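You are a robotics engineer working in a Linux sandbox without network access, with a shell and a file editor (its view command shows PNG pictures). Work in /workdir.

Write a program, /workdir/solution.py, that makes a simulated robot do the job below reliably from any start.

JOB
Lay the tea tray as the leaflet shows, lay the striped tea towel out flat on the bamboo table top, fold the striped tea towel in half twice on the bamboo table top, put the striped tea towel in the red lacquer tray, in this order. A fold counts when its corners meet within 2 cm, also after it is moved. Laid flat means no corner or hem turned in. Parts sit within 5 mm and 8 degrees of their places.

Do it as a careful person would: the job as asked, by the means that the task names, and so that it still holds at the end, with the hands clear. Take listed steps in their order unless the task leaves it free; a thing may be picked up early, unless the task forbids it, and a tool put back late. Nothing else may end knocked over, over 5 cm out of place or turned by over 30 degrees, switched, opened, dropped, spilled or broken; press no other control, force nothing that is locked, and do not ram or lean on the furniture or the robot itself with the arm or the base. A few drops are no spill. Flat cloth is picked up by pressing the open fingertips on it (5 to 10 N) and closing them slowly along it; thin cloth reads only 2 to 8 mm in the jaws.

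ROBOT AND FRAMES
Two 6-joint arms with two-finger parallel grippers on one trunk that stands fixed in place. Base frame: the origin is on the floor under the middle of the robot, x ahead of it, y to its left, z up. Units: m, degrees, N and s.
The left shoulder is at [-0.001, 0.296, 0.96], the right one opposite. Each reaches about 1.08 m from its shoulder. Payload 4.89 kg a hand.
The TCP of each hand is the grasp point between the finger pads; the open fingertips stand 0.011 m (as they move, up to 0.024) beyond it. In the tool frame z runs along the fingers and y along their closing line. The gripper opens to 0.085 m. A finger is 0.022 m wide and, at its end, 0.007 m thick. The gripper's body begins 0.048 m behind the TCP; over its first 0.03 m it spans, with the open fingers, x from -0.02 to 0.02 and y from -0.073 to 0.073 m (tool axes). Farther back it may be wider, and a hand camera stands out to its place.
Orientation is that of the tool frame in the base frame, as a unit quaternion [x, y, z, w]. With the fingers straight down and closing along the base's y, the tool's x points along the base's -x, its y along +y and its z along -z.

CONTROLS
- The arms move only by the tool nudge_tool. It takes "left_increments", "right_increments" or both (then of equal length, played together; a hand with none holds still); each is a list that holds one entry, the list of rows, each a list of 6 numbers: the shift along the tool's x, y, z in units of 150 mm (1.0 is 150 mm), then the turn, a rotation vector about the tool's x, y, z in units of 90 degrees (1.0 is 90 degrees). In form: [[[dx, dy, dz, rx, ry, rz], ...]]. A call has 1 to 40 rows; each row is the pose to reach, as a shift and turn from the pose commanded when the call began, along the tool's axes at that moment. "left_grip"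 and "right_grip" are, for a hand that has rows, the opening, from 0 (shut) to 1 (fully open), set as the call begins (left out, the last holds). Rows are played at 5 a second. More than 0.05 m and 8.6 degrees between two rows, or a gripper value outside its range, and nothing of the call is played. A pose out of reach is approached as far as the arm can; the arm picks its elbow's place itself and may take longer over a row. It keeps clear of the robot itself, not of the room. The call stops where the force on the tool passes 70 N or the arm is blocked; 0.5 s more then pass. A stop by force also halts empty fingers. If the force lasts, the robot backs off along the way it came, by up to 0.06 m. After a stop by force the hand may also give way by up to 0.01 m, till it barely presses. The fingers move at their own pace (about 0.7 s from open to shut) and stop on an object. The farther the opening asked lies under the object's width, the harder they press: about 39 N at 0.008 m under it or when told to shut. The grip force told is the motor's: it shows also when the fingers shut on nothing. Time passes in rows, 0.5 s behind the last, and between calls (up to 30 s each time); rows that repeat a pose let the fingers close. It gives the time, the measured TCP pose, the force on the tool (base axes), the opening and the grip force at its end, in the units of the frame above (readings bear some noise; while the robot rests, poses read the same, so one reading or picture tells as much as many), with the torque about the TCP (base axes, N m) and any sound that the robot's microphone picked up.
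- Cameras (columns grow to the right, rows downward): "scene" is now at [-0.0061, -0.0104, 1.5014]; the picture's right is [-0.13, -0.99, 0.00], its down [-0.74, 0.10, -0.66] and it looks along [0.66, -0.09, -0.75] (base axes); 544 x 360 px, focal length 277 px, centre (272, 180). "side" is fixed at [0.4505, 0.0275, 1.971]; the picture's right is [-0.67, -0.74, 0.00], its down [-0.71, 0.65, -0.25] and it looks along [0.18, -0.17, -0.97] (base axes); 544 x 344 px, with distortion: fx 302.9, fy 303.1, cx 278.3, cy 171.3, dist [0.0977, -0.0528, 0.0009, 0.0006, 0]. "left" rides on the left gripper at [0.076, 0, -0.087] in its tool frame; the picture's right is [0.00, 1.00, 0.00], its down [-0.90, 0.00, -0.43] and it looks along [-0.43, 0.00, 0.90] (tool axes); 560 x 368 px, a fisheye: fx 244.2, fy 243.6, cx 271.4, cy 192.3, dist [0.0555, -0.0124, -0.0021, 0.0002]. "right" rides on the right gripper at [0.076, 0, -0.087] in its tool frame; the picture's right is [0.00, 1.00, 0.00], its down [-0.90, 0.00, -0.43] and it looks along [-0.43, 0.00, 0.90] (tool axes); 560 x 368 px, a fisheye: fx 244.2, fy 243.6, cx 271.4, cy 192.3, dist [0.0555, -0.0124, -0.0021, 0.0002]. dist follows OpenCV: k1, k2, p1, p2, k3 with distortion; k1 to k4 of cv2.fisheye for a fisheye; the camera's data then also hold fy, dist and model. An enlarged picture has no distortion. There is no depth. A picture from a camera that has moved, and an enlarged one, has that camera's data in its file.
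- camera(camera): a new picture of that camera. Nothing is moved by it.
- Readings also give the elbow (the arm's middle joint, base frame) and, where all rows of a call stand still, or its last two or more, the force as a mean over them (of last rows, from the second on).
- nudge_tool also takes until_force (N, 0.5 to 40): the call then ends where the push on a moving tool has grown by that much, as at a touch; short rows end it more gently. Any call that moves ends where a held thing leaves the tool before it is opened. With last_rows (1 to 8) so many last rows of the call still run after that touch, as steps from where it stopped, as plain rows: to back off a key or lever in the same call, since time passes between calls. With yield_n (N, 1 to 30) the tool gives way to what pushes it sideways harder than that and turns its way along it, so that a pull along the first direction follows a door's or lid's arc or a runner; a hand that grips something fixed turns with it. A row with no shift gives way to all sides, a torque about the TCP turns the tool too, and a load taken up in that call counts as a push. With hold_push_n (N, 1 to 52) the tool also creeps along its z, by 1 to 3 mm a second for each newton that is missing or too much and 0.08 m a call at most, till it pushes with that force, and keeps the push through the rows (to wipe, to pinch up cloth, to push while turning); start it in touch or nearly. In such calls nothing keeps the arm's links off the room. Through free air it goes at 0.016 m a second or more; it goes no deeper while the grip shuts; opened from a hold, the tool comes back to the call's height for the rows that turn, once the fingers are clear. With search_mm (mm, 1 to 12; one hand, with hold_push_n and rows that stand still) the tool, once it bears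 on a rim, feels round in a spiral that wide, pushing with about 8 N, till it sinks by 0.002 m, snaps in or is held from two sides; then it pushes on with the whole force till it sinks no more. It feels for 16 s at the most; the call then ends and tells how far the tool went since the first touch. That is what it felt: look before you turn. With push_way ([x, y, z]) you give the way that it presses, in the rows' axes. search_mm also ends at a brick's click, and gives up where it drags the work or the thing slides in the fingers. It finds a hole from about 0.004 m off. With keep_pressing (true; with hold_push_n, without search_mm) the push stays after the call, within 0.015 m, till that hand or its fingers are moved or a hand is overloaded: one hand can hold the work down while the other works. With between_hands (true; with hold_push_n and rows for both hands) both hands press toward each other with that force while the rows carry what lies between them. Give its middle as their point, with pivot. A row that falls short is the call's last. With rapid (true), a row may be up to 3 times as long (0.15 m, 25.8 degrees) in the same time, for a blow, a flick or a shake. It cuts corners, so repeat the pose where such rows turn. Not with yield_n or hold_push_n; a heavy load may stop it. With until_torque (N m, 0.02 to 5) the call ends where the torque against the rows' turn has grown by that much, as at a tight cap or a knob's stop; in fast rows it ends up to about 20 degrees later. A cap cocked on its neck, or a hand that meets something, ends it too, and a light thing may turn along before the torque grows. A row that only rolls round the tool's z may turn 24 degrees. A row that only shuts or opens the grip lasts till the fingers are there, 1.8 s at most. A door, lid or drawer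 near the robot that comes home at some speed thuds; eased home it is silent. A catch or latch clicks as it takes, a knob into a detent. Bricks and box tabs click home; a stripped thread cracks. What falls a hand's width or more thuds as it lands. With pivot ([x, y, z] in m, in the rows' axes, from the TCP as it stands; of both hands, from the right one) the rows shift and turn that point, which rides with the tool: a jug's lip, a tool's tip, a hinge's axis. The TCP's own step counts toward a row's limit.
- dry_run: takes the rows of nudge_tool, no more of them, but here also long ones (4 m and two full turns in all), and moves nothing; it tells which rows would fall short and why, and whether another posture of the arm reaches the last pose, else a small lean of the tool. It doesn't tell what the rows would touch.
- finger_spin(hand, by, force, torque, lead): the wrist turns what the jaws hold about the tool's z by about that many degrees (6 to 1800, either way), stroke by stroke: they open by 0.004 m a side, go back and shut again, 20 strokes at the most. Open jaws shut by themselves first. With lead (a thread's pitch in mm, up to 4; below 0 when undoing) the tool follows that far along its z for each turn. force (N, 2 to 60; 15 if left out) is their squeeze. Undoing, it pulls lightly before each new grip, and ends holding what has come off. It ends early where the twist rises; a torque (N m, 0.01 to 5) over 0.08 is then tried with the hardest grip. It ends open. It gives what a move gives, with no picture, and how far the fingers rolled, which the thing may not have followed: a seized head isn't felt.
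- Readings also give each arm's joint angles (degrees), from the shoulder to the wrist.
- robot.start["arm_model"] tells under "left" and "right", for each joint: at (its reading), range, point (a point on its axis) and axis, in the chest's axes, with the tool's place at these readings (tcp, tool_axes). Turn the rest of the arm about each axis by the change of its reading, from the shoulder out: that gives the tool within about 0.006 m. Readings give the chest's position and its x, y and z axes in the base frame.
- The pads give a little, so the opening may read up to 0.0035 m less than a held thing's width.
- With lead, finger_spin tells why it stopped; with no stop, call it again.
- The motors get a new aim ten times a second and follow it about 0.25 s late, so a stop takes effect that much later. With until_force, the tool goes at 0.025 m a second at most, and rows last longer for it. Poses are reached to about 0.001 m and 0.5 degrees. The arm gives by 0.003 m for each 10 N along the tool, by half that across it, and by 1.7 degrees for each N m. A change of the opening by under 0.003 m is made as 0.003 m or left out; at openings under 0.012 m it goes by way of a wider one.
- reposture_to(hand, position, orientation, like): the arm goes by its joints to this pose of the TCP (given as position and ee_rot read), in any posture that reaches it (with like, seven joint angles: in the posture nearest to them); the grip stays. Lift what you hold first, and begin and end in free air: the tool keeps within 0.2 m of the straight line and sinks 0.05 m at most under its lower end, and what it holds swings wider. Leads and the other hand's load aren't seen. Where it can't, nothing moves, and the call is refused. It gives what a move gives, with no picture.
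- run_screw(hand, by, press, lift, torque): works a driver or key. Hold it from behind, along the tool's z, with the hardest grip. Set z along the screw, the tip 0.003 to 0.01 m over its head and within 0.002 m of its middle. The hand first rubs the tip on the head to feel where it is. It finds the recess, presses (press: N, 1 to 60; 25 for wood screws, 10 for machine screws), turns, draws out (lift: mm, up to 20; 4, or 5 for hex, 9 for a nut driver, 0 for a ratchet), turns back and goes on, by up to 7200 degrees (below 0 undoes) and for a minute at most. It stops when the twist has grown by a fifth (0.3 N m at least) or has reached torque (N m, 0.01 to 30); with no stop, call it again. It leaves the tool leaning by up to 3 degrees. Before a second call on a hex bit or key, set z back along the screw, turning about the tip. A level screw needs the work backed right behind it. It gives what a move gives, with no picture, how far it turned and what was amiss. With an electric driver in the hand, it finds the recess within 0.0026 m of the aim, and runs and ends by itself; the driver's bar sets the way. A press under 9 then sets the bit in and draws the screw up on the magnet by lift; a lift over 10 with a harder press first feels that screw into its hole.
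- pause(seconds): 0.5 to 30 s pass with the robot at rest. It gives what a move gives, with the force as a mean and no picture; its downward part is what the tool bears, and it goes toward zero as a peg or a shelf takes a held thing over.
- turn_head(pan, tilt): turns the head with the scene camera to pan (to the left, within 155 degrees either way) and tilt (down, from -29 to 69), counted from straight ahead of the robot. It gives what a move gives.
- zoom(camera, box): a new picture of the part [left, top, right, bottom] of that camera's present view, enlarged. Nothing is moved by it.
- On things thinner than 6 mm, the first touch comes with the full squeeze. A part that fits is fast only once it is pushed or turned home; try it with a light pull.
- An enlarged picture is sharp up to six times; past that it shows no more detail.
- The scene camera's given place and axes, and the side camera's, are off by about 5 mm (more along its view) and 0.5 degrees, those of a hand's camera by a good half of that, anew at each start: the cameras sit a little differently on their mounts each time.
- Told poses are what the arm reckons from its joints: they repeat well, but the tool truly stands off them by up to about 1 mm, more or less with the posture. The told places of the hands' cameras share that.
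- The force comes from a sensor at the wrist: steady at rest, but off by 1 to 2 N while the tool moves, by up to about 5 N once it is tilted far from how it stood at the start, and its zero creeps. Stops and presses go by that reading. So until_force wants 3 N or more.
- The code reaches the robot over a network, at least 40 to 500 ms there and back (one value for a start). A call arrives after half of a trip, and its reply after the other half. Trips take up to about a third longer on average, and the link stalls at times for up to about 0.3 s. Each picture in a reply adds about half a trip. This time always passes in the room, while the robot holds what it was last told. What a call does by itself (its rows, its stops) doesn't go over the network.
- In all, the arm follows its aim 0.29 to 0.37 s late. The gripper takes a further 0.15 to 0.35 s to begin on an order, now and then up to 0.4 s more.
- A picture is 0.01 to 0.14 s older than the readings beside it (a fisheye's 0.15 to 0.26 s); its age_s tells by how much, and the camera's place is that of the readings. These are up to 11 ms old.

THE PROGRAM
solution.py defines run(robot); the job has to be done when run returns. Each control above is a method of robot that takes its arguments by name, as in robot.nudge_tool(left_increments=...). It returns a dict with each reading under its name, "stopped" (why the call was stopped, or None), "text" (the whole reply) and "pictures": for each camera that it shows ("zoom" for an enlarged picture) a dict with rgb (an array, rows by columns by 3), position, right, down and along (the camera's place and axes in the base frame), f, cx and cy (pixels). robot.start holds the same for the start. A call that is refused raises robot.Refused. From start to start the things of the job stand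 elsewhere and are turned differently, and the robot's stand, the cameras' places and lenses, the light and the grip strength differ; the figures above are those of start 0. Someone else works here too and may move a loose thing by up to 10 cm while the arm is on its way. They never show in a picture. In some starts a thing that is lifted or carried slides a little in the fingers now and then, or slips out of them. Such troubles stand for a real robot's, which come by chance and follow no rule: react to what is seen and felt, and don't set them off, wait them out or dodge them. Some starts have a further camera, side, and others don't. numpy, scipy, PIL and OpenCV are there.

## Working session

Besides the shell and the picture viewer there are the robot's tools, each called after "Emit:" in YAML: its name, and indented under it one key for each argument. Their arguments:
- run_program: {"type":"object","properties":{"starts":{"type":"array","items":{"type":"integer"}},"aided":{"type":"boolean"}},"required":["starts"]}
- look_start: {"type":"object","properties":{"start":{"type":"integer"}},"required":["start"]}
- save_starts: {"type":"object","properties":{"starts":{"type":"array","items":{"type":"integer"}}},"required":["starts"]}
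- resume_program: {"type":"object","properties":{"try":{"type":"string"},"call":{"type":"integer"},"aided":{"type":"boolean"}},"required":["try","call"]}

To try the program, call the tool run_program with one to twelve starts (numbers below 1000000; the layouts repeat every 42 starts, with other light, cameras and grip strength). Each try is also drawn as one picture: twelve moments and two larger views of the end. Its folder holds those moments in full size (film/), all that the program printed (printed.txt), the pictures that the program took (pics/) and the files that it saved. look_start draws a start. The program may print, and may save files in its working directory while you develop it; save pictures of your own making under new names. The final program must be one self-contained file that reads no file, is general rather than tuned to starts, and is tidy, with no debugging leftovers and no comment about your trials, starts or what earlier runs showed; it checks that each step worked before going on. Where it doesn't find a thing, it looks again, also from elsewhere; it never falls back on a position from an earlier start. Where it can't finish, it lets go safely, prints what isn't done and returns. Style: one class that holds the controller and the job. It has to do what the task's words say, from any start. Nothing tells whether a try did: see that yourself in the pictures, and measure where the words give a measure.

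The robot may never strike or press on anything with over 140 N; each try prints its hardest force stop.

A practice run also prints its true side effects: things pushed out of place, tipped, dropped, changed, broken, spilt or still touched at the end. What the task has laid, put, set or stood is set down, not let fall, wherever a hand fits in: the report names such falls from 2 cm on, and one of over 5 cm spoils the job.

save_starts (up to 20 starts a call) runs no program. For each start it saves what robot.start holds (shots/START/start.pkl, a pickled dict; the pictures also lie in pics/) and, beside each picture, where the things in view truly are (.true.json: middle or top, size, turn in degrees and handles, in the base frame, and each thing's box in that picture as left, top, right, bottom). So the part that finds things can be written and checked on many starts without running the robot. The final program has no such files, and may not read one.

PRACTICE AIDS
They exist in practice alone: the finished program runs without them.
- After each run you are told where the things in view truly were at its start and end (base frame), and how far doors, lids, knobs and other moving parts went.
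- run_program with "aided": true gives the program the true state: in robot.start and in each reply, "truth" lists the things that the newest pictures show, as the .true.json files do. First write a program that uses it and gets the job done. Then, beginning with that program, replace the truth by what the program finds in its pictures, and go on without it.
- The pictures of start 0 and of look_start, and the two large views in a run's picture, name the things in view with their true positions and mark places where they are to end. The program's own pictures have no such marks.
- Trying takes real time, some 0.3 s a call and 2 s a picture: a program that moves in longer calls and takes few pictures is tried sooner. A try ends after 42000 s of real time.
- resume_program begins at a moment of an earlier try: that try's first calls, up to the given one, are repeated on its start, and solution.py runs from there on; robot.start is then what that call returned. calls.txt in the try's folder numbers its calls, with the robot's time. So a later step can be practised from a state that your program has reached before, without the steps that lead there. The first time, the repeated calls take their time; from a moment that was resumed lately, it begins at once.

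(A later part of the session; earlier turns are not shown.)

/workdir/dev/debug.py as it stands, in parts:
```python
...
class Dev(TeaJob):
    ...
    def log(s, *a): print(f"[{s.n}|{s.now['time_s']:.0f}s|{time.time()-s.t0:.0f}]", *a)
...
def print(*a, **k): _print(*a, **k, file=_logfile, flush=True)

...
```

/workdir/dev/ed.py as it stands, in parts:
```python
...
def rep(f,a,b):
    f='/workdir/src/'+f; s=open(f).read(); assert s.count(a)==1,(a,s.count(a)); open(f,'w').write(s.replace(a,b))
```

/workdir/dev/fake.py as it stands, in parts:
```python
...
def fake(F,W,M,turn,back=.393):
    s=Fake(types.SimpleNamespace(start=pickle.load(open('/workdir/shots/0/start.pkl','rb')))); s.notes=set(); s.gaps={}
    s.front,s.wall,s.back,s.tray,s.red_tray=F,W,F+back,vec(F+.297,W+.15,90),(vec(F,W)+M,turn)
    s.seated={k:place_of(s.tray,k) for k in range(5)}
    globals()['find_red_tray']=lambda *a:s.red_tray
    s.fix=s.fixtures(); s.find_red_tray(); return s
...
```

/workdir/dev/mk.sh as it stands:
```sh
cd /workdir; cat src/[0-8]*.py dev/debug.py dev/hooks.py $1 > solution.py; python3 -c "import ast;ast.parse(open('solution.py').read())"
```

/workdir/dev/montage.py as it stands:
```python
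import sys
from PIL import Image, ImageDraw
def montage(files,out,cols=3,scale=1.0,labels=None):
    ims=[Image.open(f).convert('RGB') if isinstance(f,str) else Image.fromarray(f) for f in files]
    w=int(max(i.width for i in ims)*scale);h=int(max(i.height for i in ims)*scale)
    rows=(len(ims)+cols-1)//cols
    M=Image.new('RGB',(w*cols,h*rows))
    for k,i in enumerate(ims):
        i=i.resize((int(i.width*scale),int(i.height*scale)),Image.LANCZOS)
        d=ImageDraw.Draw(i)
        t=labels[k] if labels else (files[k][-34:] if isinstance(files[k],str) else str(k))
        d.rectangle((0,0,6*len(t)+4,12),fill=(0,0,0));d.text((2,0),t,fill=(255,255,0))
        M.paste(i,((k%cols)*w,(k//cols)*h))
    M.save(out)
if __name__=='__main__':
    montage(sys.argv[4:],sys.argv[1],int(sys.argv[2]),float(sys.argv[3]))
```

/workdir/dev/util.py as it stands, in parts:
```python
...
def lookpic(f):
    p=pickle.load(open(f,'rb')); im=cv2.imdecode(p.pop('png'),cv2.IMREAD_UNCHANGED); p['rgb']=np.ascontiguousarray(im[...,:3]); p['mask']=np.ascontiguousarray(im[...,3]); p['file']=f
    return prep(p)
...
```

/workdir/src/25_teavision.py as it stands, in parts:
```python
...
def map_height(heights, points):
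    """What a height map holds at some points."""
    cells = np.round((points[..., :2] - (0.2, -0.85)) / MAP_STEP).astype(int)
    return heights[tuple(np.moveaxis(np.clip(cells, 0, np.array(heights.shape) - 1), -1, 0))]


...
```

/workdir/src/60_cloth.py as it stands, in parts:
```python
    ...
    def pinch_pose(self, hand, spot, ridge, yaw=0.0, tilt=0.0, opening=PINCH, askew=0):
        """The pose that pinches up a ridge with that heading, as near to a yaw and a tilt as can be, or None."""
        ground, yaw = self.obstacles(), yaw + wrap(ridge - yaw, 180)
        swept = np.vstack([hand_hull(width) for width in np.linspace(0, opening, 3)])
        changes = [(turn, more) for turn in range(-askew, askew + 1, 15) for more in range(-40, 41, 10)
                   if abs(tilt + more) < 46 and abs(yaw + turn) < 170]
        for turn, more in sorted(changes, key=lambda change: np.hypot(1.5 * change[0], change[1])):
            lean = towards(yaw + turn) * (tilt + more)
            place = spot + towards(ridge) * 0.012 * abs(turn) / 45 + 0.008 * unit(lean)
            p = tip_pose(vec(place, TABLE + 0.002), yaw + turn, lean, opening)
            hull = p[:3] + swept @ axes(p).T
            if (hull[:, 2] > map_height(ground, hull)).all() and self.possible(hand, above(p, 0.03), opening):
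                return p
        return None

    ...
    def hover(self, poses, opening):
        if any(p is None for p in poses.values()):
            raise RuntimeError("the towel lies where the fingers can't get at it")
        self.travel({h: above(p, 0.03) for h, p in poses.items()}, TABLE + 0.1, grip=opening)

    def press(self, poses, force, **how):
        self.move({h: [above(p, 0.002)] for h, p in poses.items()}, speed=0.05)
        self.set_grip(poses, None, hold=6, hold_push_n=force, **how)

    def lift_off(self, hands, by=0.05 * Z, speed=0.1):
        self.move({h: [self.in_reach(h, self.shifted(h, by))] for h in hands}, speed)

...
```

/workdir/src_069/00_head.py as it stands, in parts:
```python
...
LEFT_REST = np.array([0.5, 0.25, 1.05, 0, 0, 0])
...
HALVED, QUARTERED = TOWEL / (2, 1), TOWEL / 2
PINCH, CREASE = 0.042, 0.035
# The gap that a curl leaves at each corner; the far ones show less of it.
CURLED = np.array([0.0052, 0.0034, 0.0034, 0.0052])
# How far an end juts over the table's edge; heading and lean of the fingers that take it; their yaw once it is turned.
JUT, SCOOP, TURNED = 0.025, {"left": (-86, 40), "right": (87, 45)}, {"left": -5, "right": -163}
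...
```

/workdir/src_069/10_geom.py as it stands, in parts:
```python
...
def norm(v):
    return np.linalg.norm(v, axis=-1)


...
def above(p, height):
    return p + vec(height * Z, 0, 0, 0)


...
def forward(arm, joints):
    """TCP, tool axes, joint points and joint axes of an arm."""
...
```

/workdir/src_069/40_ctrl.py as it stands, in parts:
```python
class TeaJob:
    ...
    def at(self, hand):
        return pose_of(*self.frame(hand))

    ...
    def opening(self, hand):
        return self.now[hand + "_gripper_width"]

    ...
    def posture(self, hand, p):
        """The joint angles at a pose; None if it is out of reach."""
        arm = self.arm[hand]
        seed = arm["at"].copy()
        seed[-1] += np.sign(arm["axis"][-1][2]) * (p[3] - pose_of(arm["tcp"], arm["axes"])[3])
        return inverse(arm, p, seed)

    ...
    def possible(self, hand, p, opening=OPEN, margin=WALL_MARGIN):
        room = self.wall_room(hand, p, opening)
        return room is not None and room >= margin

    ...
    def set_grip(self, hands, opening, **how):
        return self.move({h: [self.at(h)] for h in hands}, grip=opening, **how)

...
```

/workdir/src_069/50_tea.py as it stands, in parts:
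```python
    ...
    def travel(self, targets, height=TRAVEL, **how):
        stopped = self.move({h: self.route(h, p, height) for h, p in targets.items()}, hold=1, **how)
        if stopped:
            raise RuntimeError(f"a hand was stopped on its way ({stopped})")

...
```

```bash
cd /workdir; cat src/*.py > solution.py; for d in $(ls -d runs/07[7-9]*); do echo $d; cut -c1-200 $d/log.txt; done
```

```text
runs/077_start21
[2|5s|2] POSE [ 0.3812 -0.3434  0.7665 18.1693  9.5014  3.1183]
[2|5s|2] hover [-0.1 -0.9 30. ] [-0.   0.1  0.2] [-0.2, 0.3, 0.1] [-15.3, 1.6, 0.0, 156.9, 166.9, 84.4, -33.1] 0.0418
[3|7s|3] down [-0.4  0.4  1.8] [0.2 0.1 0.2] [0.6, -0.8, -0.4] [-15.0, 11.1, 0.0, 158.0, 177.5, 84.4, -33.0] 0.0415
[4|9s|4] press [ 1.   0.7 -2.4] [ 0.2 -0.   0. ] [-1.0, -0.6, 7.9] [-14.8, 12.8, 0.0, 157.9, 179.1, 84.5, -32.8] 0.0418
[5|11s|5] STOP stopped in row 1 (right hand): the force on the tool passed its limit at 93 N (the readings are from after the stop); the commanded pose is now the measured one
[5|11s|5] shut [0.8 0.  1.5] [ 0.2 -0.3 -0.2] [3.4, -1.1, 4.7] [-14.7, 11.1, 0.0, 157.5, 176.7, 84.8, -32.8] 0.0
[6|13s|6] lift [ 0.6  0.3 48.3] [ 0.2 -0.5 -0.3] [0.2, -0.2, -0.6] [-14.5, -3.6, 0.0, 155.1, 159.5, 85.0, -32.5] 0.0
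[7|16s|7] POSE [ 0.3701 -0.3407  0.7665 51.366   6.2434  7.8115]
[7|16s|7] hover [ 0.1 -0.2 30.3] [0. 0. 0.] [0.7, -0.5, -0.2] [-18.6, -1.4, 0.0, 156.5, 158.6, 80.5, -69.7] 0.0418
[8|17s|8] down [ 0.1 -0.1  2.3] [0. 0. 0.] [-0.2, -0.8, 0.4] [-18.6, 7.9, 0.0, 157.9, 169.3, 80.5, -69.7] 0.0418
[9|19s|9] press [ 0.6  1.  -2.8] [ 0.  -0.1 -0. ] [-1.5, 0.5, 6.2] [-18.3, 9.7, 0.0, 158.0, 171.2, 80.6, -69.4] 0.0418
[10|21s|10] STOP stopped in row 1 (right hand): the held thing left the tool; the commanded pose is now the measured one
[10|21s|10] shut [ 0.4  1.2 -0.8] [ 0.  -0.4 -0.3] [-1.1, -0.7, 0.4] [-17.8, 8.9, 0.0, 157.5, 169.7, 81.1, -69.0] 0.0
[11|23s|11] lift [ 0.6  1.3 49.1] [ 0.  -0.2 -0.3] [-0.3, -0.2, -0.5] [-17.8, -6.5, 0.0, 155.0, 152.0, 81.1, -68.9] 0.0
[12|26s|12] POSE [ 0.375  -0.33    0.7649 90.      0.      0.    ]
[12|26s|12] hover [ 0.3 -0.4 29.6] [ 0.  -0.1 -0.2] [-0.2, -0.1, 0.0] [-8.1, 2.6, 0.0, 150.0, 152.6, 90.2, -98.1] 0.0415
[13|28s|13] down [-0.3  0.2  2. ] [0.  0.1 0.2] [0.1, -0.7, 0.4] [-8.4, 9.5, 0.0, 151.5, 161.1, 89.7, -98.4] 0.0415
[14|30s|14] press [ 0.   0.2 -2.5] [0.  0.1 0.1] [-1.4, -0.1, 7.4] [-8.3, 10.7, 0.0, 151.5, 162.3, 89.9, -98.3] 0.0418
[15|32s|15] STOP stopped in row 1 (right hand): the force on the tool passed its limit at 180 N (the readings are from after the stop); the commanded pose is now the measured one
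[15|32s|15] shut [0.3 0.1 1.7] [ 0.2 -0.2 -0. ] [2.6, -0.4, 3.8] [-8.1, 9.6, 0.0, 151.2, 160.7, 90.0, -98.2] 0.0
[16|34s|16] lift [-0.2  0.2 48.5] [ 0.  -0.2  0. ] [-0.4, -0.3, -0.1] [-8.1, -1.8, 0.0, 148.9, 146.8, 90.0, -98.2] 0.0
[17|36s|17] POSE [ 0.36   -0.33    0.7649 80.      0.      0.    ]
[17|36s|17] hover [-0.2  0.8 30.2] [0. 0. 0.] [-0.3, -0.5, -0.1] [-8.5, 0.3, 0.0, 152.3, 152.6, 90.0, -88.6] 0.0415
[18|37s|18] down [ 0.7 -0.8  2.4] [ 0.   0.1 -0.1] [-0.7, 0.4, 0.0] [-8.8, 7.9, 0.0, 153.5, 161.5, 90.0, -88.8] 0.0415
[19|39s|19] press [ 0.7 -0.6 -2.9] [0. 0. 0.] [-2.0, -0.3, 10.0] [-8.8, 9.4, 0.0, 153.6, 163.1, 90.0, -88.8] 0.0418
[20|42s|21] STOP stopped in row 2 (right hand): the force on the tool passed its limit at 81 N (the readings are from after the stop); the commanded pose is now the measured one
[20|42s|21] shut [ 0.8 -0.3 -0.9] [0. 0. 0.] [-1.2, -0.2, 4.3] [-8.6, 8.9, 0.0, 153.5, 162.4, 90.0, -88.7] 0.0
[21|44s|22] lift [ 0.5 -0.1 49.3] [ 0.   0.1 -0.1] [-0.4, -0.4, -0.1] [-8.6, -4.3, 0.0, 151.0, 146.8, 90.0, -88.7] 0.0
[22|46s|23] POSE [ 0.3701 -0.3407  0.7665 51.366   6.2434  7.8115]
[22|46s|23] hover [ 0.1 -0.2 29.9] [ 0.3 -0.1  0. ] [0.3, -0.2, 0.0] [-18.5, -1.1, 0.0, 156.5, 158.7, 80.7, -69.9] 0.0415
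[23|48s|24] down [ 0.1 -0.2  2. ] [-0.2 -0.  -0.1] [0.2, -0.4, 0.2] [-18.4, 8.0, 0.0, 157.8, 169.3, 80.7, -69.3] 0.0415
[24|50s|25] press [ 0.9  0.5 -2.5] [-0.2 -0.1 -0.2] [-0.7, -0.6, 7.4] [-18.1, 9.7, 0.0, 157.8, 171.1, 80.8, -69.0] 0.0418
[25|52s|26] STOP stopped in row 1 (right hand): the force on the tool passed its limit at 194 N (the readings are from after the stop); the commanded pose is now the measured one
[25|52s|26] shut [ 1.1 -0.5  3.1] [-0.1 -0.3 -0.4] [4.7, -1.4, 6.6] [-18.0, 7.6, 0.0, 157.5, 168.4, 81.1, -69.1] 0.0
[26|54s|27] lift [ 0.8  0.1 48.7] [-0.1 -0.4 -0.4] [0.2, -0.1, -0.3] [-18.0, -6.4, 0.0, 154.9, 151.8, 81.1, -69.0] 0.0
[27|56s|28] POSE [ 0.385  -0.33    0.7649 60.      0.      0.    ]
[27|56s|28] hover [-0.5  0.3 29.8] [0.1 0.1 0.1] [-0.4, -0.2, 0.4] [-8.0, 3.7, 0.0, 148.7, 152.4, 89.9, -68.1] 0.0415
[28|58s|28] down [0.4 0.1 2. ] [0.1 0.1 0.1] [-0.7, -0.5, 0.6] [-8.1, 10.5, 0.0, 149.8, 160.2, 89.9, -68.2] 0.0415
[29|60s|29] press [ 0.9 -0.2 -2.4] [0.1 0.1 0.1] [-2.3, 0.6, 6.5] [-8.0, 11.7, 0.0, 149.9, 161.6, 89.9, -68.1] 0.0418
[30|62s|30] STOP stopped in row 2 (right hand): the force on the tool passed its limit at 107 N (the readings are from after the stop); the commanded pose is now the measured one
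[30|62s|30] shut [ 0.8  0.1 -0.6] [ 0.1 -0.4  0.2] [1.0, -0.2, 1.1] [-8.0, 11.2, 0.0, 149.6, 160.4, 89.9, -68.2] 0.0
[31|64s|31] lift [ 0.2 -0.4 49.2] [ 0.1 -0.4  0.2] [0.1, 0.4, 0.3] [-8.1, -0.4, 0.0, 147.3, 146.5, 89.8, -68.2] 0.0
[32|68s|33] POSE [  0.385   -0.3      0.7649 -45.       0.       0.    ]
[32|68s|33] hover [ 0.5  0.5 29.9] [-0.   0.1 -0. ] [-0.2, 0.3, 0.8] [-2.3, 5.0, 0.0, 147.2, 152.2, 90.1, 42.7] 0.0415
[33|70s|34] down [-0.1 -0.2  2.2] [-0.   0.1 -0. ] [-0.2, -0.2, 0.0] [-2.4, 11.3, 0.0, 148.4, 159.8, 90.1, 42.6] 0.0415
[34|72s|35] press [-0.2 -0.2 -2.5] [-0.   0.1 -0. ] [-1.9, -0.5, 7.6] [-2.4, 12.5, 0.0, 148.5, 161.0, 90.1, 42.6] 0.0418
[35|73s|36] STOP stopped in row 1 (right hand): the held thing left the tool; the commanded pose is now the measured one
[35|73s|36] shut [ 0.1  0.5 -0.6] [-0.  0.  0.] [-0.2, -0.2, -0.6] [-2.4, 12.0, 0.0, 148.5, 160.5, 90.0, 42.7] 0.0
[36|75s|37] lift [ 0.1  0.5 49.3] [-0.   0.1 -0. ] [0.1, -0.4, -0.1] [-2.4, 0.8, 0.0, 146.2, 147.1, 90.0, 42.7] 0.0
runs/077_start483
[2|6s|3] POSE [ 0.3812 -0.3434  0.7665 18.1693  9.5014  3.1183]
[2|6s|3] hover [-0.9 -0.2 30.1] [-0.2 -0.2 -0.1] [-0.7, 0.0, 0.2] [-15.0, 1.5, 0.0, 156.8, 166.5, 84.7, -32.6] 0.042
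[3|7s|3] down [ 0.  -0.2  2.1] [ 0.3  0.1 -0.2] [-0.3, 0.0, 0.3] [-15.0, 11.2, 0.0, 158.0, 177.7, 84.6, -33.1] 0.042
[4|9s|4] press [ 1.4  0.3 -2.5] [ 0.3  0.1 -0.2] [-1.3, 0.2, 7.3] [-14.8, 12.8, 0.0, 157.9, 179.2, 84.6, -32.9] 0.042
[5|11s|5] STOP stopped in row 1 (right hand): the force on the tool passed its limit at 141 N (the readings are from after the stop); the commanded pose is now the measured one
[5|11s|5] shut [-0.1 -0.1 -0.2] [ 0.3 -0.7 -0.1] [-1.9, 0.5, -1.3] [-14.7, 11.5, 0.0, 157.5, 176.8, 84.9, -32.9] 0.0
[6|12s|6] STOP stopped in row 1 (right hand): the force on the tool passed its limit at 96 N (the readings are from after the stop); the commanded pose is now the measured one
[6|12s|6] SHORT right [0.3811, -0.3435, 0.8163, 18.4711, 8.7987, 3.0575] [0.3826, -0.3437, 0.7659, 18.6031, 9.178, 2.8988] [] [-15.  12. 158. 178.  85. -33.]
[6|12s|6] lift [ 1.4 -0.3 -0.6] [ 0.4 -0.3 -0.2] [-2.2, 0.5, 15.8] [-14.7, 12.0, 0.0, 157.5, 177.7, 84.9, -32.9] 0.0
[7|15s|7] POSE [ 0.3701 -0.3407  0.7665 51.366   6.2434  7.8115]
[7|15s|7] hover [-0.3  0.1 30. ] [-0.2 -0.1 -0. ] [-0.5, -0.5, 0.8] [-18.4, -1.3, 0.0, 156.5, 158.6, 80.7, -69.3] 0.0416
[8|16s|8] down [0.  0.1 1.6] [ 0.3  0.1 -0.1] [-0.3, 0.0, 0.6] [-18.5, 8.1, 0.0, 158.0, 169.7, 80.6, -69.9] 0.0416
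[9|18s|9] press [ 1.2  0.9 -2.2] [ 0.3  0.1 -0.1] [-1.3, 0.1, 7.8] [-18.2, 9.7, 0.0, 157.9, 171.2, 80.7, -69.6] 0.042
[10|20s|10] STOP stopped in row 1 (right hand): the force on the tool passed its limit at 144 N (the readings are from after the stop); the commanded pose is now the measured one
[10|20s|10] shut [ 1.1  0.1 -0.5] [ 0.3 -0.2 -0.2] [-0.1, 0.3, -0.6] [-18.1, 8.9, 0.0, 157.7, 170.0, 80.9, -69.6] 0.0
[11|22s|10] lift [ 1.   0.  48.9] [ 0.3  0.  -0.2] [-0.5, -0.1, -1.0] [-18.2, -6.6, 0.0, 155.2, 152.3, 80.8, -69.7] 0.0
[12|24s|12] POSE [ 0.375  -0.33    0.7649 90.      0.      0.    ]
[12|24s|12] hover [ 0.1  0.7 30.4] [ 0.2  0.  -0.2] [0.0, -0.1, 0.8] [-8.0, 2.4, 0.0, 150.0, 152.4, 90.1, -98.1] 0.0424
[13|26s|12] down [ 0.  -0.4  2.1] [ 0.2  0.  -0.2] [-0.4, 0.3, 0.2] [-8.1, 9.6, 0.0, 151.3, 160.9, 90.1, -98.3] 0.0424
[14|28s|13] press [ 0.  -0.3 -2.5] [ 0.2  0.1 -0.2] [-0.9, 0.0, 8.1] [-8.1, 10.7, 0.0, 151.4, 162.2, 90.1, -98.2] 0.0424
[15|30s|14] STOP stopped in row 1 (right hand): the force on the tool passed its limit at 180 N (the readings are from after the stop); the commanded pose is now the measured one
[15|30s|14] shut [0.1 0.2 0.7] [ 0.1  0.2 -0.1] [1.6, 0.0, 2.6] [-8.1, 10.0, 0.0, 151.4, 161.5, 90.1, -98.2] 0.0
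[16|30s|15] STOP stopped in row 1 (right hand): the force on the tool passed its limit at 95 N (the readings are from after the stop); the commanded pose is now the measured one
[16|30s|15] SHORT right [0.3751, -0.3298, 0.8156, 90.081, 0.243, -0.0808] [0.3747, -0.3299, 0.7642, 90.081, 0.0001, -0.162] [] [ -8.  10. 151. 162.  90. -98.]
[16|30s|15] lift [-0.3  0.1 -0.7] [ 0.1  0.  -0.2] [-11.6, 1.4, 41.4] [-8.1, 10.3, 0.0, 151.4, 161.6, 90.1, -98.2] 0.0
[17|31s|15] STOP stopped in row 1 (right hand): the force on the tool passed its limit at 93 N (the readings are from after the stop); the commanded pose is now the measured one
[17|31s|15] SHORT right [0.36, -0.33, 0.7949, 80.0, 0.0, 0.0] [0.375, -0.33, 0.7644, 90.081, -0.0809, -0.081] [] [ -8.  10. 151. 162.  90. -98.]
Traceback (most recent call last):
  File "solution.py", line 1899, in run
    s.hover({'right':p},PINCH); s.log('POSE',p); st('hover')
    ~~~~~~~^^^^^^^^^^^^^^^^^^^
  File "solution.py", line 1316, in hover
    self.travel({h: above(p, 0.03) for h, p in poses.items()}, TABLE + 0.1, grip=opening)
    ~~~~~~~~~~~^^^^^^^^^^^^^^^^^^^^^^^^^^^^^^^^^^^^^^^^^^^^^^^^^^^^^^^^^^^^^^^^^^^^^^^^^^
  File "solution.py", line 949, in travel
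    raise RuntimeError(f"a hand was stopped on its way ({stopped})")
RuntimeError: a hand was stopped on its way (stopped in row 1 (right hand): the force on the tool passed its limit at 93 N (the readings are from after the stop); the commanded pose is now the measure
```

```bash
cd /workdir/dev; cat > t94.py <<'EOF'
from fake import *
import re,ast
s=fake(.335,-.688,(.23,.76),-8)
def lever(h,p):
    j=s.posture(h,np.array(p))
    if j is None: return None
    tcp,_,pts,ways=forward(s.arm[h],j); return np.cross(ways,tcp-pts)[:,2]
for p,f in (([0.385,-0.4171,0.7649,-90,0,0],127),([0.3812,-0.3434,0.7665,18.1693,9.5014,3.1183],141),([0.3981,-0.4195,0.7665,58.8004,5.1802,8.5537],70),([0.3701,-0.3407,0.7665,51.366,6.2434,7.8115],194),([0.375,-0.33,0.7649,90,0,0],180),([.36,-.33,.7649,80,0,0],81),([.385,-.33,.7649,60,0,0],107),([.385,-.30,.7649,-45,0,0],0),([.45,-.33,.7649,60,0,0],0),([.5,-.33,.7649,60,0,0],0),([.6,-.33,.7649,60,0,0],0)):
    l=lever('right',p); print(p,f,l.round(3),norm(l).round(3),s.posture('right',np.array(p))[2].round())
rows=[]
for f in sorted(glob.glob('/workdir/runs/0[4-7]*/log.txt')):
    prev=''
    for l in open(f):
        m=re.match(r'\[(\d+)\|.*\] pinch (\{.*\})',l)
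        if m:
            try: P=ast.literal_eval(m[2])
            except Exception: continue
            for h,p in P.items():
                if p and (v:=lever(h,p)) is not None: rows.append((norm(v),'passed its limit' in prev,h=='left',s.posture(h,np.array(p))[2],'retry' in l))
        if 'SHORT' not in l: prev=l
R=np.array(rows)
for lo in np.arange(.1,.6,.025):
    k=(R[:,0]>=lo)&(R[:,0]<lo+.025); print(round(lo,3),k.sum(),'stops',R[k,1].sum(),'left',R[k,2].sum(),'retry',R[k,4].sum())
for lo in range(120,160,4):
    k=(R[:,3]>=lo)&(R[:,3]<lo+4); print(lo,k.sum(),'stops',R[k,1].sum(),'left',R[k,2].sum(),'retry',R[k,4].sum())
EOF
python3 t94.py; cat > e32.py <<'EOF'
def run(robot):
    global S
    s=S=Dev(robot); s.front,s.wall=.335,-.688
    try:
        s.travel({'left':LEFT_REST})
        for p in ([.44,-.27,.7649,60,0,0],[.41,-.3,.7649,60,0,0],[.385,-.33,.7649,60,0,0],[0.375,-0.33,0.7649,90,0,0],[0.3812,-0.3434,0.7665,18.1693,9.5014,3.1183],[0.3701,-0.3407,0.7665,51.366,6.2434,7.8115]):
            p=np.array(p); st=lambda t:s.log(t,np.round(1000*(s.at('right')-p)[:3],1),s.now['right_force'],s.opening('right'),s.now['right_gripper_force'])
            s.hover({'right':p},PINCH); s.log('POSE',p)
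            s.press({'right':p},8); st('press')
            for w in (.038,.034,.029,.022,.013):
                r=s.set_grip(['right'],w,hold=2,hold_push_n=8); st(w)
                if r and 'limit' in r: s.lift_off(['right']); return
            s.lift_off(['right'],speed=.12); st('lift')
    except Exception: print(traceback.format_exc())
EOF
cd ..; sh dev/mk.sh dev/e32.py
```

```text
[0.385, -0.4171, 0.7649, -90, 0, 0] 127 [ 0.    -0.296 -0.224  0.1    0.     0.   ] 0.385 152.0
[0.3812, -0.3434, 0.7665, 18.1693, 9.5014, 3.1183] 141 [ 0.    -0.291 -0.204  0.134 -0.023  0.   ] 0.38 158.0
[0.3981, -0.4195, 0.7665, 58.8004, 5.1802, 8.5537] 70 [ 0.    -0.289 -0.218  0.1   -0.042  0.   ] 0.377 153.0
[0.3701, -0.3407, 0.7665, 51.366, 6.2434, 7.8115] 194 [ 0.    -0.269 -0.205  0.114 -0.039  0.   ] 0.359 158.0
[0.375, -0.33, 0.7649, 90, 0, 0] 180 [ 0.    -0.299 -0.225  0.1    0.    -0.   ] 0.387 151.0
[0.36, -0.33, 0.7649, 80, 0, 0] 81 [ 0.    -0.283 -0.22   0.1    0.    -0.   ] 0.372 154.0
[0.385, -0.33, 0.7649, 60, 0, 0] 107 [ 0.    -0.31  -0.229  0.1    0.    -0.   ] 0.398 150.0
[0.385, -0.3, 0.7649, -45, 0, 0] 0 [ 0.    -0.319 -0.232  0.1    0.     0.   ] 0.407 148.0
[0.45, -0.33, 0.7649, 60, 0, 0] 0 [ 0.    -0.377 -0.255  0.1    0.    -0.   ] 0.466 140.0
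[0.5, -0.33, 0.7649, 60, 0, 0] 0 [ 0.    -0.429 -0.277  0.1    0.     0.   ] 0.52 132.0
[0.6, -0.33, 0.7649, 60, 0, 0] 0 [ 0.    -0.531 -0.322  0.1    0.    -0.   ] 0.629 116.0
0.1 0 stops 0.0 left 0.0 retry 0.0
0.125 0 stops 0.0 left 0.0 retry 0.0
0.15 0 stops 0.0 left 0.0 retry 0.0
0.175 0 stops 0.0 left 0.0 retry 0.0
0.2 0 stops 0.0 left 0.0 retry 0.0
0.225 0 stops 0.0 left 0.0 retry 0.0
0.25 0 stops 0.0 left 0.0 retry 0.0
0.275 0 stops 0.0 left 0.0 retry 0.0
0.3 0 stops 0.0 left 0.0 retry 0.0
0.325 0 stops 0.0 left 0.0 retry 0.0
0.35 3 stops 1.0 left 0.0 retry 1.0
0.375 9 stops 3.0 left 0.0 retry 0.0
0.4 12 stops 0.0 left 0.0 retry 1.0
0.425 25 stops 0.0 left 0.0 retry 0.0
0.45 26 stops 0.0 left 0.0 retry 0.0
0.475 48 stops 0.0 left 0.0 retry 1.0
0.5 105 stops 0.0 left 0.0 retry 4.0
0.525 112 stops 0.0 left 0.0 retry 0.0
0.55 113 stops 0.0 left 0.0 retry 1.0
0.575 96 stops 0.0 left 0.0 retry 0.0
120 92 stops 0.0 left 16.0 retry 0.0
124 110 stops 0.0 left 0.0 retry 1.0
128 137 stops 0.0 left 0.0 retry 1.0
132 112 stops 0.0 left 0.0 retry 3.0
136 65 stops 0.0 left 0.0 retry 1.0
140 35 stops 0.0 left 0.0 retry 0.0
144 13 stops 0.0 left 0.0 retry 0.0
148 20 stops 1.0 left 0.0 retry 1.0
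152 2 stops 1.0 left 0.0 retry 0.0
156 3 stops 2.0 left 0.0 retry 1.0
```

Emit:
run_program:
  starts: [483,21]
  aided: true

```text
start 483: the program ran to its end; ended at 86 s after 46 calls; force stops 1, the hardest at 80 N; side effects: none; picture: runs/078_start483/film.png
truly, at the start (base frame, m): clay teapot middle [0.506, -0.584, 0.767], turned -85.0 degrees; teapot lid middle [0.388, -0.628, 0.754], turned -166.0 degrees; small tea cup middle [0.395, -0.541, 0.756], turned -163.0 degrees; small tea cup middle [0.419, -0.426, 0.756], turned 107.0 degrees; small tea cup middle [0.521, -0.302, 0.756], turned -112.0 degrees; striped tea towel middle [0.554, -0.164, 0.76], its own corners [[0.584, -0.063, 0.741], [0.518, -0.162, 0.741], [0.547, -0.278, 0.741], [0.66, -0.087, 0.741]], 23% lying open; bamboo table top top [0.684, -0.22, 0.74], turned -90.0 degrees; towel tray top [0.555, 0.069, 0.744], turned -98.0 degrees; red lacquer tray middle [0.555, 0.069, 0.749], turned -98.0 degrees; tea tray middle [0.634, -0.535, 0.751], turned -90.0 degrees; leaflet middle [0.843, -0.333, 0.873], turned -84.0 degrees
truly, at the end (base frame, m): clay teapot middle [0.506, -0.584, 0.767], turned -85.0 degrees; teapot lid middle [0.388, -0.628, 0.754], turned -166.0 degrees; small tea cup middle [0.395, -0.541, 0.756], turned -163.0 degrees; small tea cup middle [0.419, -0.426, 0.756], turned 107.0 degrees; small tea cup middle [0.521, -0.302, 0.756], turned -112.0 degrees; striped tea towel middle [0.554, -0.164, 0.76], its own corners [[0.584, -0.063, 0.741], [0.518, -0.162, 0.741], [0.547, -0.278, 0.741], [0.66, -0.087, 0.741]], 23% lying open; bamboo table top top [0.684, -0.22, 0.74], turned -90.0 degrees; towel tray top [0.555, 0.069, 0.744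], turned -98.0 degrees; tea tray middle [0.634, -0.535, 0.751], turned -90.0 degrees; red lacquer tray middle [0.555, 0.069, 0.749], turned -98.0 degrees

start 21: the program ran to its end; ended at 96 s after 46 calls; force stops 1, the hardest at 70 N; side effects: none; picture: runs/078_start21/film.png
truly, at the start (base frame, m): clay teapot middle [0.506, -0.584, 0.767], turned -85.0 degrees; teapot lid middle [0.388, -0.628, 0.754], turned -165.0 degrees; small tea cup middle [0.395, -0.541, 0.756], turned -163.0 degrees; small tea cup middle [0.419, -0.425, 0.756], turned 107.0 degrees; small tea cup middle [0.521, -0.302, 0.756], turned -112.0 degrees; striped tea towel middle [0.554, -0.164, 0.76], its own corners [[0.585, -0.063, 0.741], [0.518, -0.161, 0.741], [0.548, -0.278, 0.741], [0.66, -0.086, 0.741]], 23% lying open; bamboo table top top [0.684, -0.22, 0.74], turned -90.0 degrees; towel tray top [0.555, 0.069, 0.744], turned -98.0 degrees; red lacquer tray middle [0.555, 0.069, 0.749], turned -98.0 degrees; tea tray middle [0.634, -0.535, 0.751], turned -90.0 degrees; leaflet middle [0.843, -0.333, 0.873], turned -84.0 degrees
truly, at the end (base frame, m): clay teapot middle [0.506, -0.584, 0.767], turned -85.0 degrees; teapot lid middle [0.388, -0.628, 0.754], turned -165.0 degrees; small tea cup middle [0.395, -0.541, 0.756], turned -163.0 degrees; small tea cup middle [0.419, -0.425, 0.756], turned 107.0 degrees; small tea cup middle [0.521, -0.302, 0.756], turned -112.0 degrees; striped tea towel middle [0.554, -0.164, 0.76], its own corners [[0.585, -0.063, 0.741], [0.518, -0.161, 0.741], [0.548, -0.278, 0.741], [0.66, -0.086, 0.741]], 23% lying open; bamboo table top top [0.684, -0.22, 0.74], turned -90.0 degrees; towel tray top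 [0.555, 0.069, 0.744], turned -98.0 degrees; tea tray middle [0.634, -0.535, 0.751], turned -90.0 degrees; red lacquer tray middle [0.555, 0.069, 0.749], turned -98.0 degrees
```

```bash
cd /workdir; cat src/*.py > solution.py; for d in $(ls -d runs/078*); do echo $d; cut -c1-170 $d/log.txt; done
```

```text
runs/078_start21
[2|6s|2] POSE [ 0.44   -0.27    0.7649 60.      0.      0.    ]
[4|10s|4] press [-0.1  0.5 -2.3] [-1.2, 0.0, 7.0] 0.0418 0.5
[5|12s|5] 0.038 [ 0.1  0.4 -2. ] [-1.0, -0.7, 8.4] 0.0369 0.4
[6|13s|6] 0.034 [ 0.   0.3 -1.6] [-1.4, -0.5, 6.6] 0.0332 0.1
[7|15s|7] 0.029 [-0.1  0.5 -1. ] [-1.2, -0.5, 8.3] 0.0285 1.2
[8|17s|8] 0.022 [ 0.1  0.3 -0.6] [-0.4, -1.1, 6.4] 0.0217 0.0
[9|20s|9] 0.013 [ 0.1  0.  -0.4] [-0.5, -0.9, 6.4] 0.0124 0.0
[10|21s|10] lift [-0.5  0.1 47.3] [-0.2, -0.5, -0.3] 0.0127 0.1
[11|23s|10] POSE [ 0.41   -0.3     0.7649 60.      0.      0.    ]
[13|27s|12] press [ 0.4 -0.4 -2.4] [-1.2, 0.0, 6.7] 0.0418 0.7
[14|29s|13] 0.038 [ 1.1 -0.6 -1.9] [1.0, -1.0, 6.1] 0.0372 0.8
[15|30s|14] 0.034 [ 0.6 -0.4 -1.5] [-2.1, -0.7, 9.6] 0.0332 0.8
[16|32s|15] 0.029 [ 0.6 -0.4 -1.1] [-1.5, -0.1, 6.8] 0.0285 0.1
[17|39s|18] 0.022 [ 0.7 -0.6 -0.6] [-2.1, -0.4, 9.5] 0.0205 0.8
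[18|40s|19] 0.013 [ 0.2 -0.4 -0.5] [0.0, -1.6, 6.5] 0.0133 0.0
[19|42s|20] lift [ 0.  -0.5 47.1] [-0.6, -0.6, -1.2] 0.0133 0.0
[20|44s|21] POSE [ 0.385  -0.33    0.7649 60.      0.      0.    ]
[22|47s|24] press [ 0.2  0.7 -2.6] [-1.7, 0.3, 6.5] 0.0425 0.7
[23|50s|25] 0.038 [ 1.   0.5 -2. ] [0.9, -1.3, 5.9] 0.0384 0.8
[24|52s|26] 0.034 [ 0.9  0.6 -1.5] [-1.7, -0.2, 6.6] 0.0335 0.1
[25|54s|28] 0.029 [ 0.6  0.7 -1.1] [0.3, -1.1, 6.6] 0.0285 0.2
[26|55s|29] 0.022 [ 0.8  0.8 -0.6] [-2.1, 0.0, 7.1] 0.0208 0.9
[27|57s|30] 0.013 [ 1.1  0.6 -0.5] [-1.0, -0.9, 7.1] 0.0124 0.1
[28|59s|31] lift [-0.6  0.9 47.1] [-0.4, -0.1, -0.1] 0.0127 0.1
[29|61s|32] POSE [ 0.375  -0.33    0.7649 90.      0.      0.    ]
[31|65s|34] press [-0.1 -0.1 -2.7] [-1.2, 0.5, 6.9] 0.0428 0.8
[32|67s|35] 0.038 [ 0.6 -0.3 -2. ] [-1.3, 0.2, 6.9] 0.0369 0.4
[33|69s|36] 0.034 [ 0.2 -0.1 -1.6] [-1.8, 0.2, 7.1] 0.0332 1.7
[34|71s|37] 0.029 [ 1.2  0.  -1.4] [-0.1, -0.1, 9.7] 0.0295 0.2
[35|73s|38] 0.022 [ 0.8  0.2 -1. ] [0.0, -0.3, 9.8] 0.022 0.1
[36|75s|39] 0.013 [ 0.3 -0.5 -0.4] [-2.1, -3.0, 8.6] 0.0121 0.0
[37|76s|40] lift [ 0.  -0.7 47.5] [0.0, -0.1, -0.2] 0.0121 0.0
[38|80s|42] POSE [ 0.3812 -0.3434  0.7665 18.1693  9.5014  3.1183]
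[40|84s|44] press [ 1.   0.5 -2.7] [-0.9, -0.4, 7.2] 0.0418 0.1
[41|86s|45] 0.038 [ 1.   0.4 -2. ] [-0.4, 0.1, 6.9] 0.0372 0.4
[42|90s|47] 0.034 [ 0.9  0.2 -1.7] [-2.9, 0.6, 7.3] 0.0335 1.2
[43|91s|48] 0.029 [ 0.7 -0.1 -1.2] [-2.3, 0.0, 8.8] 0.0276 0.6
[44|93s|49] 0.022 [ 0.5 -0.2 -0.8] [-1.2, -0.5, 8.0] 0.0217 0.1
[45|95s|49] STOP stopped in row 3 (right hand): the force on the tool passed its limit at 70 N (the readings are from after the stop); the commanded pose is now the measu
[45|95s|49] 0.013 [ 0.6  0.4 -0.2] [0.4, -0.4, 0.6] 0.0124 0.0
runs/078_start483
[2|6s|3] POSE [ 0.44   -0.27    0.7649 60.      0.      0.    ]
[4|10s|4] press [ 0.8 -0.4 -2.3] [-1.6, -0.2, 7.1] 0.0424 1.2
[5|11s|5] 0.038 [ 1.4 -0.8 -1.9] [-1.4, -0.4, 9.4] 0.0376 1.0
[6|13s|6] 0.034 [ 1.4 -0.8 -1.4] [-0.9, 0.2, 8.4] 0.0332 2.2
[7|15s|7] 0.029 [ 1.6 -0.8 -0.7] [-1.1, -0.2, 8.0] 0.028 0.1
[8|16s|8] 0.022 [ 1.3 -0.7 -0.4] [-1.1, -0.3, 6.5] 0.022 0.1
[9|18s|9] 0.013 [ 1.3 -1.  -0.1] [-1.6, -0.4, 9.3] 0.0124 0.0
[10|20s|9] lift [ 0.3 -0.8 47. ] [0.0, -0.3, -0.3] 0.0124 0.1
[11|22s|10] POSE [ 0.41   -0.3     0.7649 60.      0.      0.    ]
[13|25s|12] press [ 0.7  0.1 -2.5] [-1.2, -0.6, 9.7] 0.0428 0.9
[14|27s|13] 0.038 [ 1.2 -0.3 -1.8] [1.0, -0.8, 6.3] 0.038 0.9
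[15|29s|14] 0.034 [ 0.8 -0.1 -1.3] [0.2, -0.3, 9.2] 0.0332 1.5
[16|31s|15] 0.029 [-0.1  0.6 -0.8] [-1.7, -0.1, 9.8] 0.0288 1.3
[17|32s|16] 0.022 [ 0.   0.5 -0.4] [-1.0, 0.0, 6.4] 0.0212 1.9
[18|34s|16] 0.013 [ 0.2  0.  -0.2] [-1.7, -0.2, 9.4] 0.0132 0.1
[19|36s|17] lift [ 0.   0.3 47.2] [-0.2, -0.1, -0.6] 0.0132 0.1
[20|37s|18] POSE [ 0.385  -0.33    0.7649 60.      0.      0.    ]
[22|41s|20] press [ 0.7  0.4 -2.4] [-1.7, 0.2, 9.3] 0.0428 1.3
[23|43s|21] 0.038 [ 1.3  0.1 -1.7] [0.2, -0.1, 9.0] 0.038 0.5
[24|44s|22] 0.034 [ 1.1  0.3 -1.2] [0.1, -0.3, 9.1] 0.0332 1.2
[25|46s|23] 0.029 [ 0.3  0.7 -0.9] [-1.9, 0.8, 8.4] 0.0292 0.6
[26|48s|24] 0.022 [ 0.6  0.5 -0.4] [-1.5, 0.5, 6.5] 0.0216 0.0
[27|50s|25] 0.013 [ 0.9  0.5 -0.2] [-1.2, 0.1, 7.7] 0.0132 0.1
[28|51s|26] lift [ 0.   0.5 47.8] [0.0, -0.3, -0.1] 0.0136 0.1
[29|54s|27] POSE [ 0.375  -0.33    0.7649 90.      0.      0.    ]
[31|57s|29] press [ 0.6  0.  -2.3] [-1.1, -0.8, 6.8] 0.0428 1.1
[32|59s|30] 0.038 [ 0.9 -0.2 -1.6] [1.8, 2.1, 6.7] 0.038 0.9
[33|61s|30] 0.034 [-0.4 -0.4 -1.2] [-0.8, -2.1, 8.0] 0.0336 1.6
[34|63s|32] 0.029 [ 0.1 -0.2 -0.9] [-0.6, -0.1, 7.8] 0.0292 0.0
[35|65s|33] 0.022 [ 0.8 -0.1 -0.4] [0.8, 2.7, 8.8] 0.0212 0.1
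[36|68s|34] 0.013 [ 0.1 -0.3 -0.3] [-0.6, 0.2, 9.9] 0.0136 0.1
[37|69s|35] lift [-0.6 -0.3 47.5] [-0.2, -0.3, -0.5] 0.014 0.1
[38|73s|36] POSE [ 0.3812 -0.3434  0.7665 18.1693  9.5014  3.1183]
[40|76s|39] press [ 0.2  0.6 -2.5] [-3.1, 0.5, 8.5] 0.0424 0.9
[41|78s|39] 0.038 [ 0.5 -0.2 -1.6] [-2.5, -2.6, 7.8] 0.0376 0.7
[42|80s|41] 0.034 [ 0.5  0.6 -0.9] [-1.5, 0.1, 7.4] 0.0328 0.4
[43|82s|42] 0.029 [ 0.4  0.5 -0.5] [-1.1, 0.1, 8.4] 0.0276 0.2
[44|83s|43] 0.022 [ 0.   0.5 -0.6] [-0.9, 0.5, 8.3] 0.0216 0.2
[45|84s|43] STOP stopped in row 2 (right hand): the force on the tool passed its limit at 80 N (the readings are from after the stop); the commanded pose is now the measu
[45|84s|43] 0.013 [-0.1  0.3 -0.3] [0.8, -0.5, 0.8] 0.0116 0.0
```

```bash
cd /workdir/dev; cat > p_tmp.py <<'EOF'
from ed import *
rep('60_cloth.py','''            if (hull[:, 2] > map_height(ground, hull)).all() and self.possible(hand, above(p, 0.03), opening):
                return p''','''            if ((hull[:, 2] > map_height(ground, hull)).all() and self.possible(hand, above(p, 0.03), opening)
                    and self.posture(hand, above(p, 0.03))[2] < CRAMPED):
                return p''')
rep('00_head.py','''PINCH, CREASE = 0.042, 0.035
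''','''PINCH, CREASE = 0.042, 0.035
# With the elbow bent more than this, fingertips that shut along the table chatter hard against it.
CRAMPED = 144
''')
EOF
python3 p_tmp.py; cd ..; for a in "478 196 256" "492 150 209" "483 345 424" "464 200 240" "473 150 278"; do set -- $a; echo == $1; sh dev/lg.sh 074_start$1 $2 $3 200 | grep -E "check|SHEET|stroke_out"; done
```

```text
== 478
[200] TOWEL check0 [[19 614 1] [368 607 10] [374 321 10] [21 321 6]] 0.98 0.755 [0 0.0852]
[200] SHEET True ([355 289 356 300] 0.0025 [3 2 3 5]) area 0.997
[216] TOWEL check1 [[40 622 3] [38 617 1] [39 322 4] [39 328 12]] 0.51 0.752 [0.0216 0.0852]
[216] SHEET True ([176 295 179 302] 0.0014 [1 0 1 6]) area 1.016
[226] TOWEL check1 [[315 598 3] [310 600 1] [17 588 4] [24 589 12]] 0.51 0.752 [0.0852 0.0852]
[226] SHEET True ([295 176 300 175] 0.0015 [1 2 4 3]) area 1.002
[236] TOWEL check1 [[272 602 3] [268 603 1] [-17 596 -22] [-23 596 -1]] 0.51 0.75 [0.0852 0.0852]
[236] SHEET True ([285 175 293 176] 0.0156 [4 1 5 12]) area 0.967
[255] TOWEL check2 [[273 597 2] [268 599 1] [267 600 20] [268 613 1]] 0.27 0.763 [0.0204 0.0852]
[255] SHEET False ([154 193 142 181] 0.0036 [1 20 2 2]) area 1.054
== 492
[153] TOWEL check0 [[27 600 1] [382 591 1] [377 301 9] [26 307 7]] 1.0 0.749 [0 0.085]
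[153] SHEET True ([351 291 359 296] 0.0021 [1 1 2 4]) area 0.994
[169] TOWEL check1 [[38 602 3] [36 594 4] [41 301 1] [41 308 10]] 0.52 0.75 [0.022 0.0853]
[169] SHEET True ([176 298 179 305] 0.002 [5 1 2 4]) area 1.023
[179] TOWEL check1 [[321 575 3] [313 577 4] [20 574 1] [28 575 10]] 0.51 0.75 [0.085 0.0853]
[179] SHEET True ([295 175 306 176] 0.0019 [1 2 4 5]) area 1.009
[189] TOWEL check1 [[276 577 3] [268 579 4] [-21 576 -16] [-20 578 6]] 0.51 0.748 [0.085 0.0853]
[189] SHEET True ([290 174 296 177] 0.0174 [3 1 4 10]) area 0.979
[208] TOWEL check2 [[277 588 2] [269 588 2] [273 591 19] [267 603 2]] 0.26 0.76 [0.0202 0.0853]
[208] SHEET False ([153 191 147 179] 0.0027 [2 19 6 2]) area 1.057
== 483
[347] TOWEL check0 [[377 598 1] [26 610 6] [9 319 1] [360 308 3]] 0.98 0.752 [0 0.0852]
[347] SHEET True ([355 289 356 293] 0.0029 [3 2 2 4]) area 0.987
[363] TOWEL check1 [[38 603 2] [42 595 8] [40 302 1] [37 307 1]] 0.52 0.754 [0.0224 0.0852]
[363] SHEET True ([177 295 177 302] 0.0023 [6 1 0 2]) area 1.013
[373] TOWEL check1 [[316 582 2] [309 577 7] [17 570 1] [21 572 1]] 0.5 0.754 [0.0852 0.0852]
[373] SHEET True ([292 176 300 175] 0.0028 [1 1 3 6]) area 0.995
[383] TOWEL check1 [[272 583 2] [264 578 8] [-26 572 -9] [-20 575 -12]] 0.51 0.754 [0.0852 0.0852]
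[383] SHEET True ([287 175 289 175] 0.0154 [4 1 1 5]) area 0.966
[393] TOWEL check1 [[272 583 2] [264 578 8] [-26 574 -8] [-20 576 -11]] 0.51 0.754 [0.0852 0.0852]
[393] SHEET True ([288 176 288 175] 0.0159 [4 1 1 5]) area 0.967
[412] TOWEL check2 [[274 598 1] [268 598 3] [280 597 8] [274 593 14]] 0.26 0.765 [0.0204 0.0852]
[412] SHEET True ([151 179 146 184] 0.0026 [2 14 1 3]) area 1.032
[420] stroke_out [[[0.4846999943256378 -0.27799999713897705] [0.635699987411499 -0.26739999651908875] [0.6123999953269958 -0.09040000289678574] [0.4659000039100647 -0.09510000050067902]] 2 0.052] -> N
[423] TOWEL check2 [[274 598 1] [269 599 2] [280 598 5] [272 603 13]] 0.26 0.765 [0 0.0848]
[423] SHEET False ([150 185 147 183] 0.0018 [1 13 3 3]) area 1.048
== 464
[204] TOWEL check0 [[380 311 15] [48 328 9] [27 605 6] [381 600 4]] 0.99 0.756 [0 0.0851]
[204] SHEET True ([352 289 358 295] 0.0027 [13 4 1 3]) area 0.988
[212] stroke_out [[[0.4645000100135803 -0.27410000562667847] [0.8162999749183655 -0.275299996137619] [0.8174999952316284 0.013799999840557575] [0.45989999175071716 0.020899999886751175]] np.int64(0) 0
[220] stroke_out [[[0.4645000100135803 -0.27410000562667847] [0.8162999749183655 -0.275299996137619] [0.8174999952316284 0.013799999840557575] [0.45989999175071716 0.020899999886751175]] np.int64(1) 0
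[223] TOWEL check0 [[381 308 3] [38 319 16] [28 605 6] [381 600 4]] 1.0 0.756 [0 0.0847]
[223] SHEET True ([353 289 357 295] 0.0028 [6 1 1 2]) area 0.990
[239] TOWEL check1 [[52 299 5] [49 321 21] [40 608 5] [37 595 1]] 0.5 0.762 [0.0224 0.0851]
[239] SHEET False ([169 295 181 311] 0.0022 [11 1 2 5]) area 1.014
== 473
[153] TOWEL check0 [[28 599 1] [381 589 4] [368 302 15] [25 306 3]] 0.97 0.755 [0 0.0848]
[153] SHEET True ([351 289 355 295] 0.0024 [2 1 1 5]) area 0.985
[161] stroke_out [[[0.45570001006126404 -0.2854999899864197] [0.8069000244140625 -0.2939999997615814] [0.8125 -0.005400000140070915] [0.4578000009059906 0.009600000455975533]] np.int64(3) 0.0324] -> N
[164] TOWEL check0 [[28 599 1] [381 589 4] [368 302 15] [25 306 3]] 0.97 0.755 [0 0.0853]
[164] SHEET True ([351 288 356 295] 0.0025 [2 0 1 6]) area 0.985
[180] TOWEL check1 [[40 601 1] [38 596 1] [40 302 1] [40 306 7]] 0.51 0.748 [0.0224 0.0853]
[180] SHEET True ([177 293 177 303] 0.0028 [3 0 1 6]) area 1.010
[190] TOWEL check1 [[313 583 1] [308 585 1] [18 565 1] [23 565 7]] 0.5 0.751 [0.0853 0.0853]
[190] SHEET True ([292 174 303 175] 0.0022 [1 2 6 4]) area 0.994
[200] TOWEL check1 [[272 579 1] [268 581 1] [-18 575 -18] [-21 576 -4]] 0.5 0.748 [0.0853 0.0853]
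[200] SHEET True ([285 174 291 175] 0.0138 [1 2 5 12]) area 0.957
[219] TOWEL check2 [[272 587 2] [267 588 1] [276 576 19] [272 586 5]] 0.26 0.759 [0.02 0.0853]
[219] SHEET True ([151 177 150 181] 0.0021 [3 2 4 2]) area 1.032
[227] stroke_out [[[0.569599986076355 -0.19269999861717224] [0.7199000120162964 -0.18299999833106995] [0.7095000147819519 -0.0066999997943639755] [0.5598999857902527 -0.012400000356137753]] 2 0.052] -
[230] TOWEL check2 [[272 586 2] [268 588 1] [276 578 16] [274 585 3]] 0.26 0.759 [0 0.0853]
[230] SHEET True ([150 177 149 181] 0.002 [3 2 3 2]) area 1.031
[240] TOWEL check2 [[78 518 2] [76 513 1] [86 520 17] [79 520 2]] 0.26 0.757 [0.0853 0.0853]
[240] SHEET True ([179 150 178 150] 0.0011 [2 2 2 3]) area 1.029
[250] TOWEL check2 [[-21 524 -10] [-22 520 -14] [-22 525 12] [-22 526 -4]] 0.25 0.756 [0.0853 0.0853]
[250] SHEET True ([178 150 175 151] 0.0032 [3 4 3 1]) area 1.020
[271] TOWEL check2 [[273 855 6] [267 852 5] [272 846 26] [275 854 8]] 0.26 0.766 [0.0221 0.0853]
[271] SHEET True ([150 174 148 179] 0.0017 [3 4 2 2]) area 1.011
```

```bash
cd /workdir; python3 - <<'EOF'
exec(open('/workdir/dev/util.py').read())
L=[];T=[]
for r,ns in (('478',(236,247,248,251,255)),('492',(189,200,201,204,208)),('483',(393,404,405,412,423))):
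    fs=sorted(glob.glob(f'/workdir/runs/074_start{r}/look*.pkl')); fs=[f for f in fs if ns[0]<=int(f[-7:-4])<=ns[-1]]
    for f in fs[:6]:
        p=lookpic(f); im=p['rgb']; h,w=im.shape[:2]
        if p['tag']=='survey': im=im[h//8:h*5//8+40,w//4-20:w*3//4+20]
        L.append(cv2.resize(im,(300,300),interpolation=cv2.INTER_AREA)); T.append(r+' '+f[-7:-4]+p['tag'])
    while len(L)%6: L.append(L[-1]*0); T.append('')
montage(L,'view/m.jpg',6,1,T)
EOF
```

```text
(no output)
```

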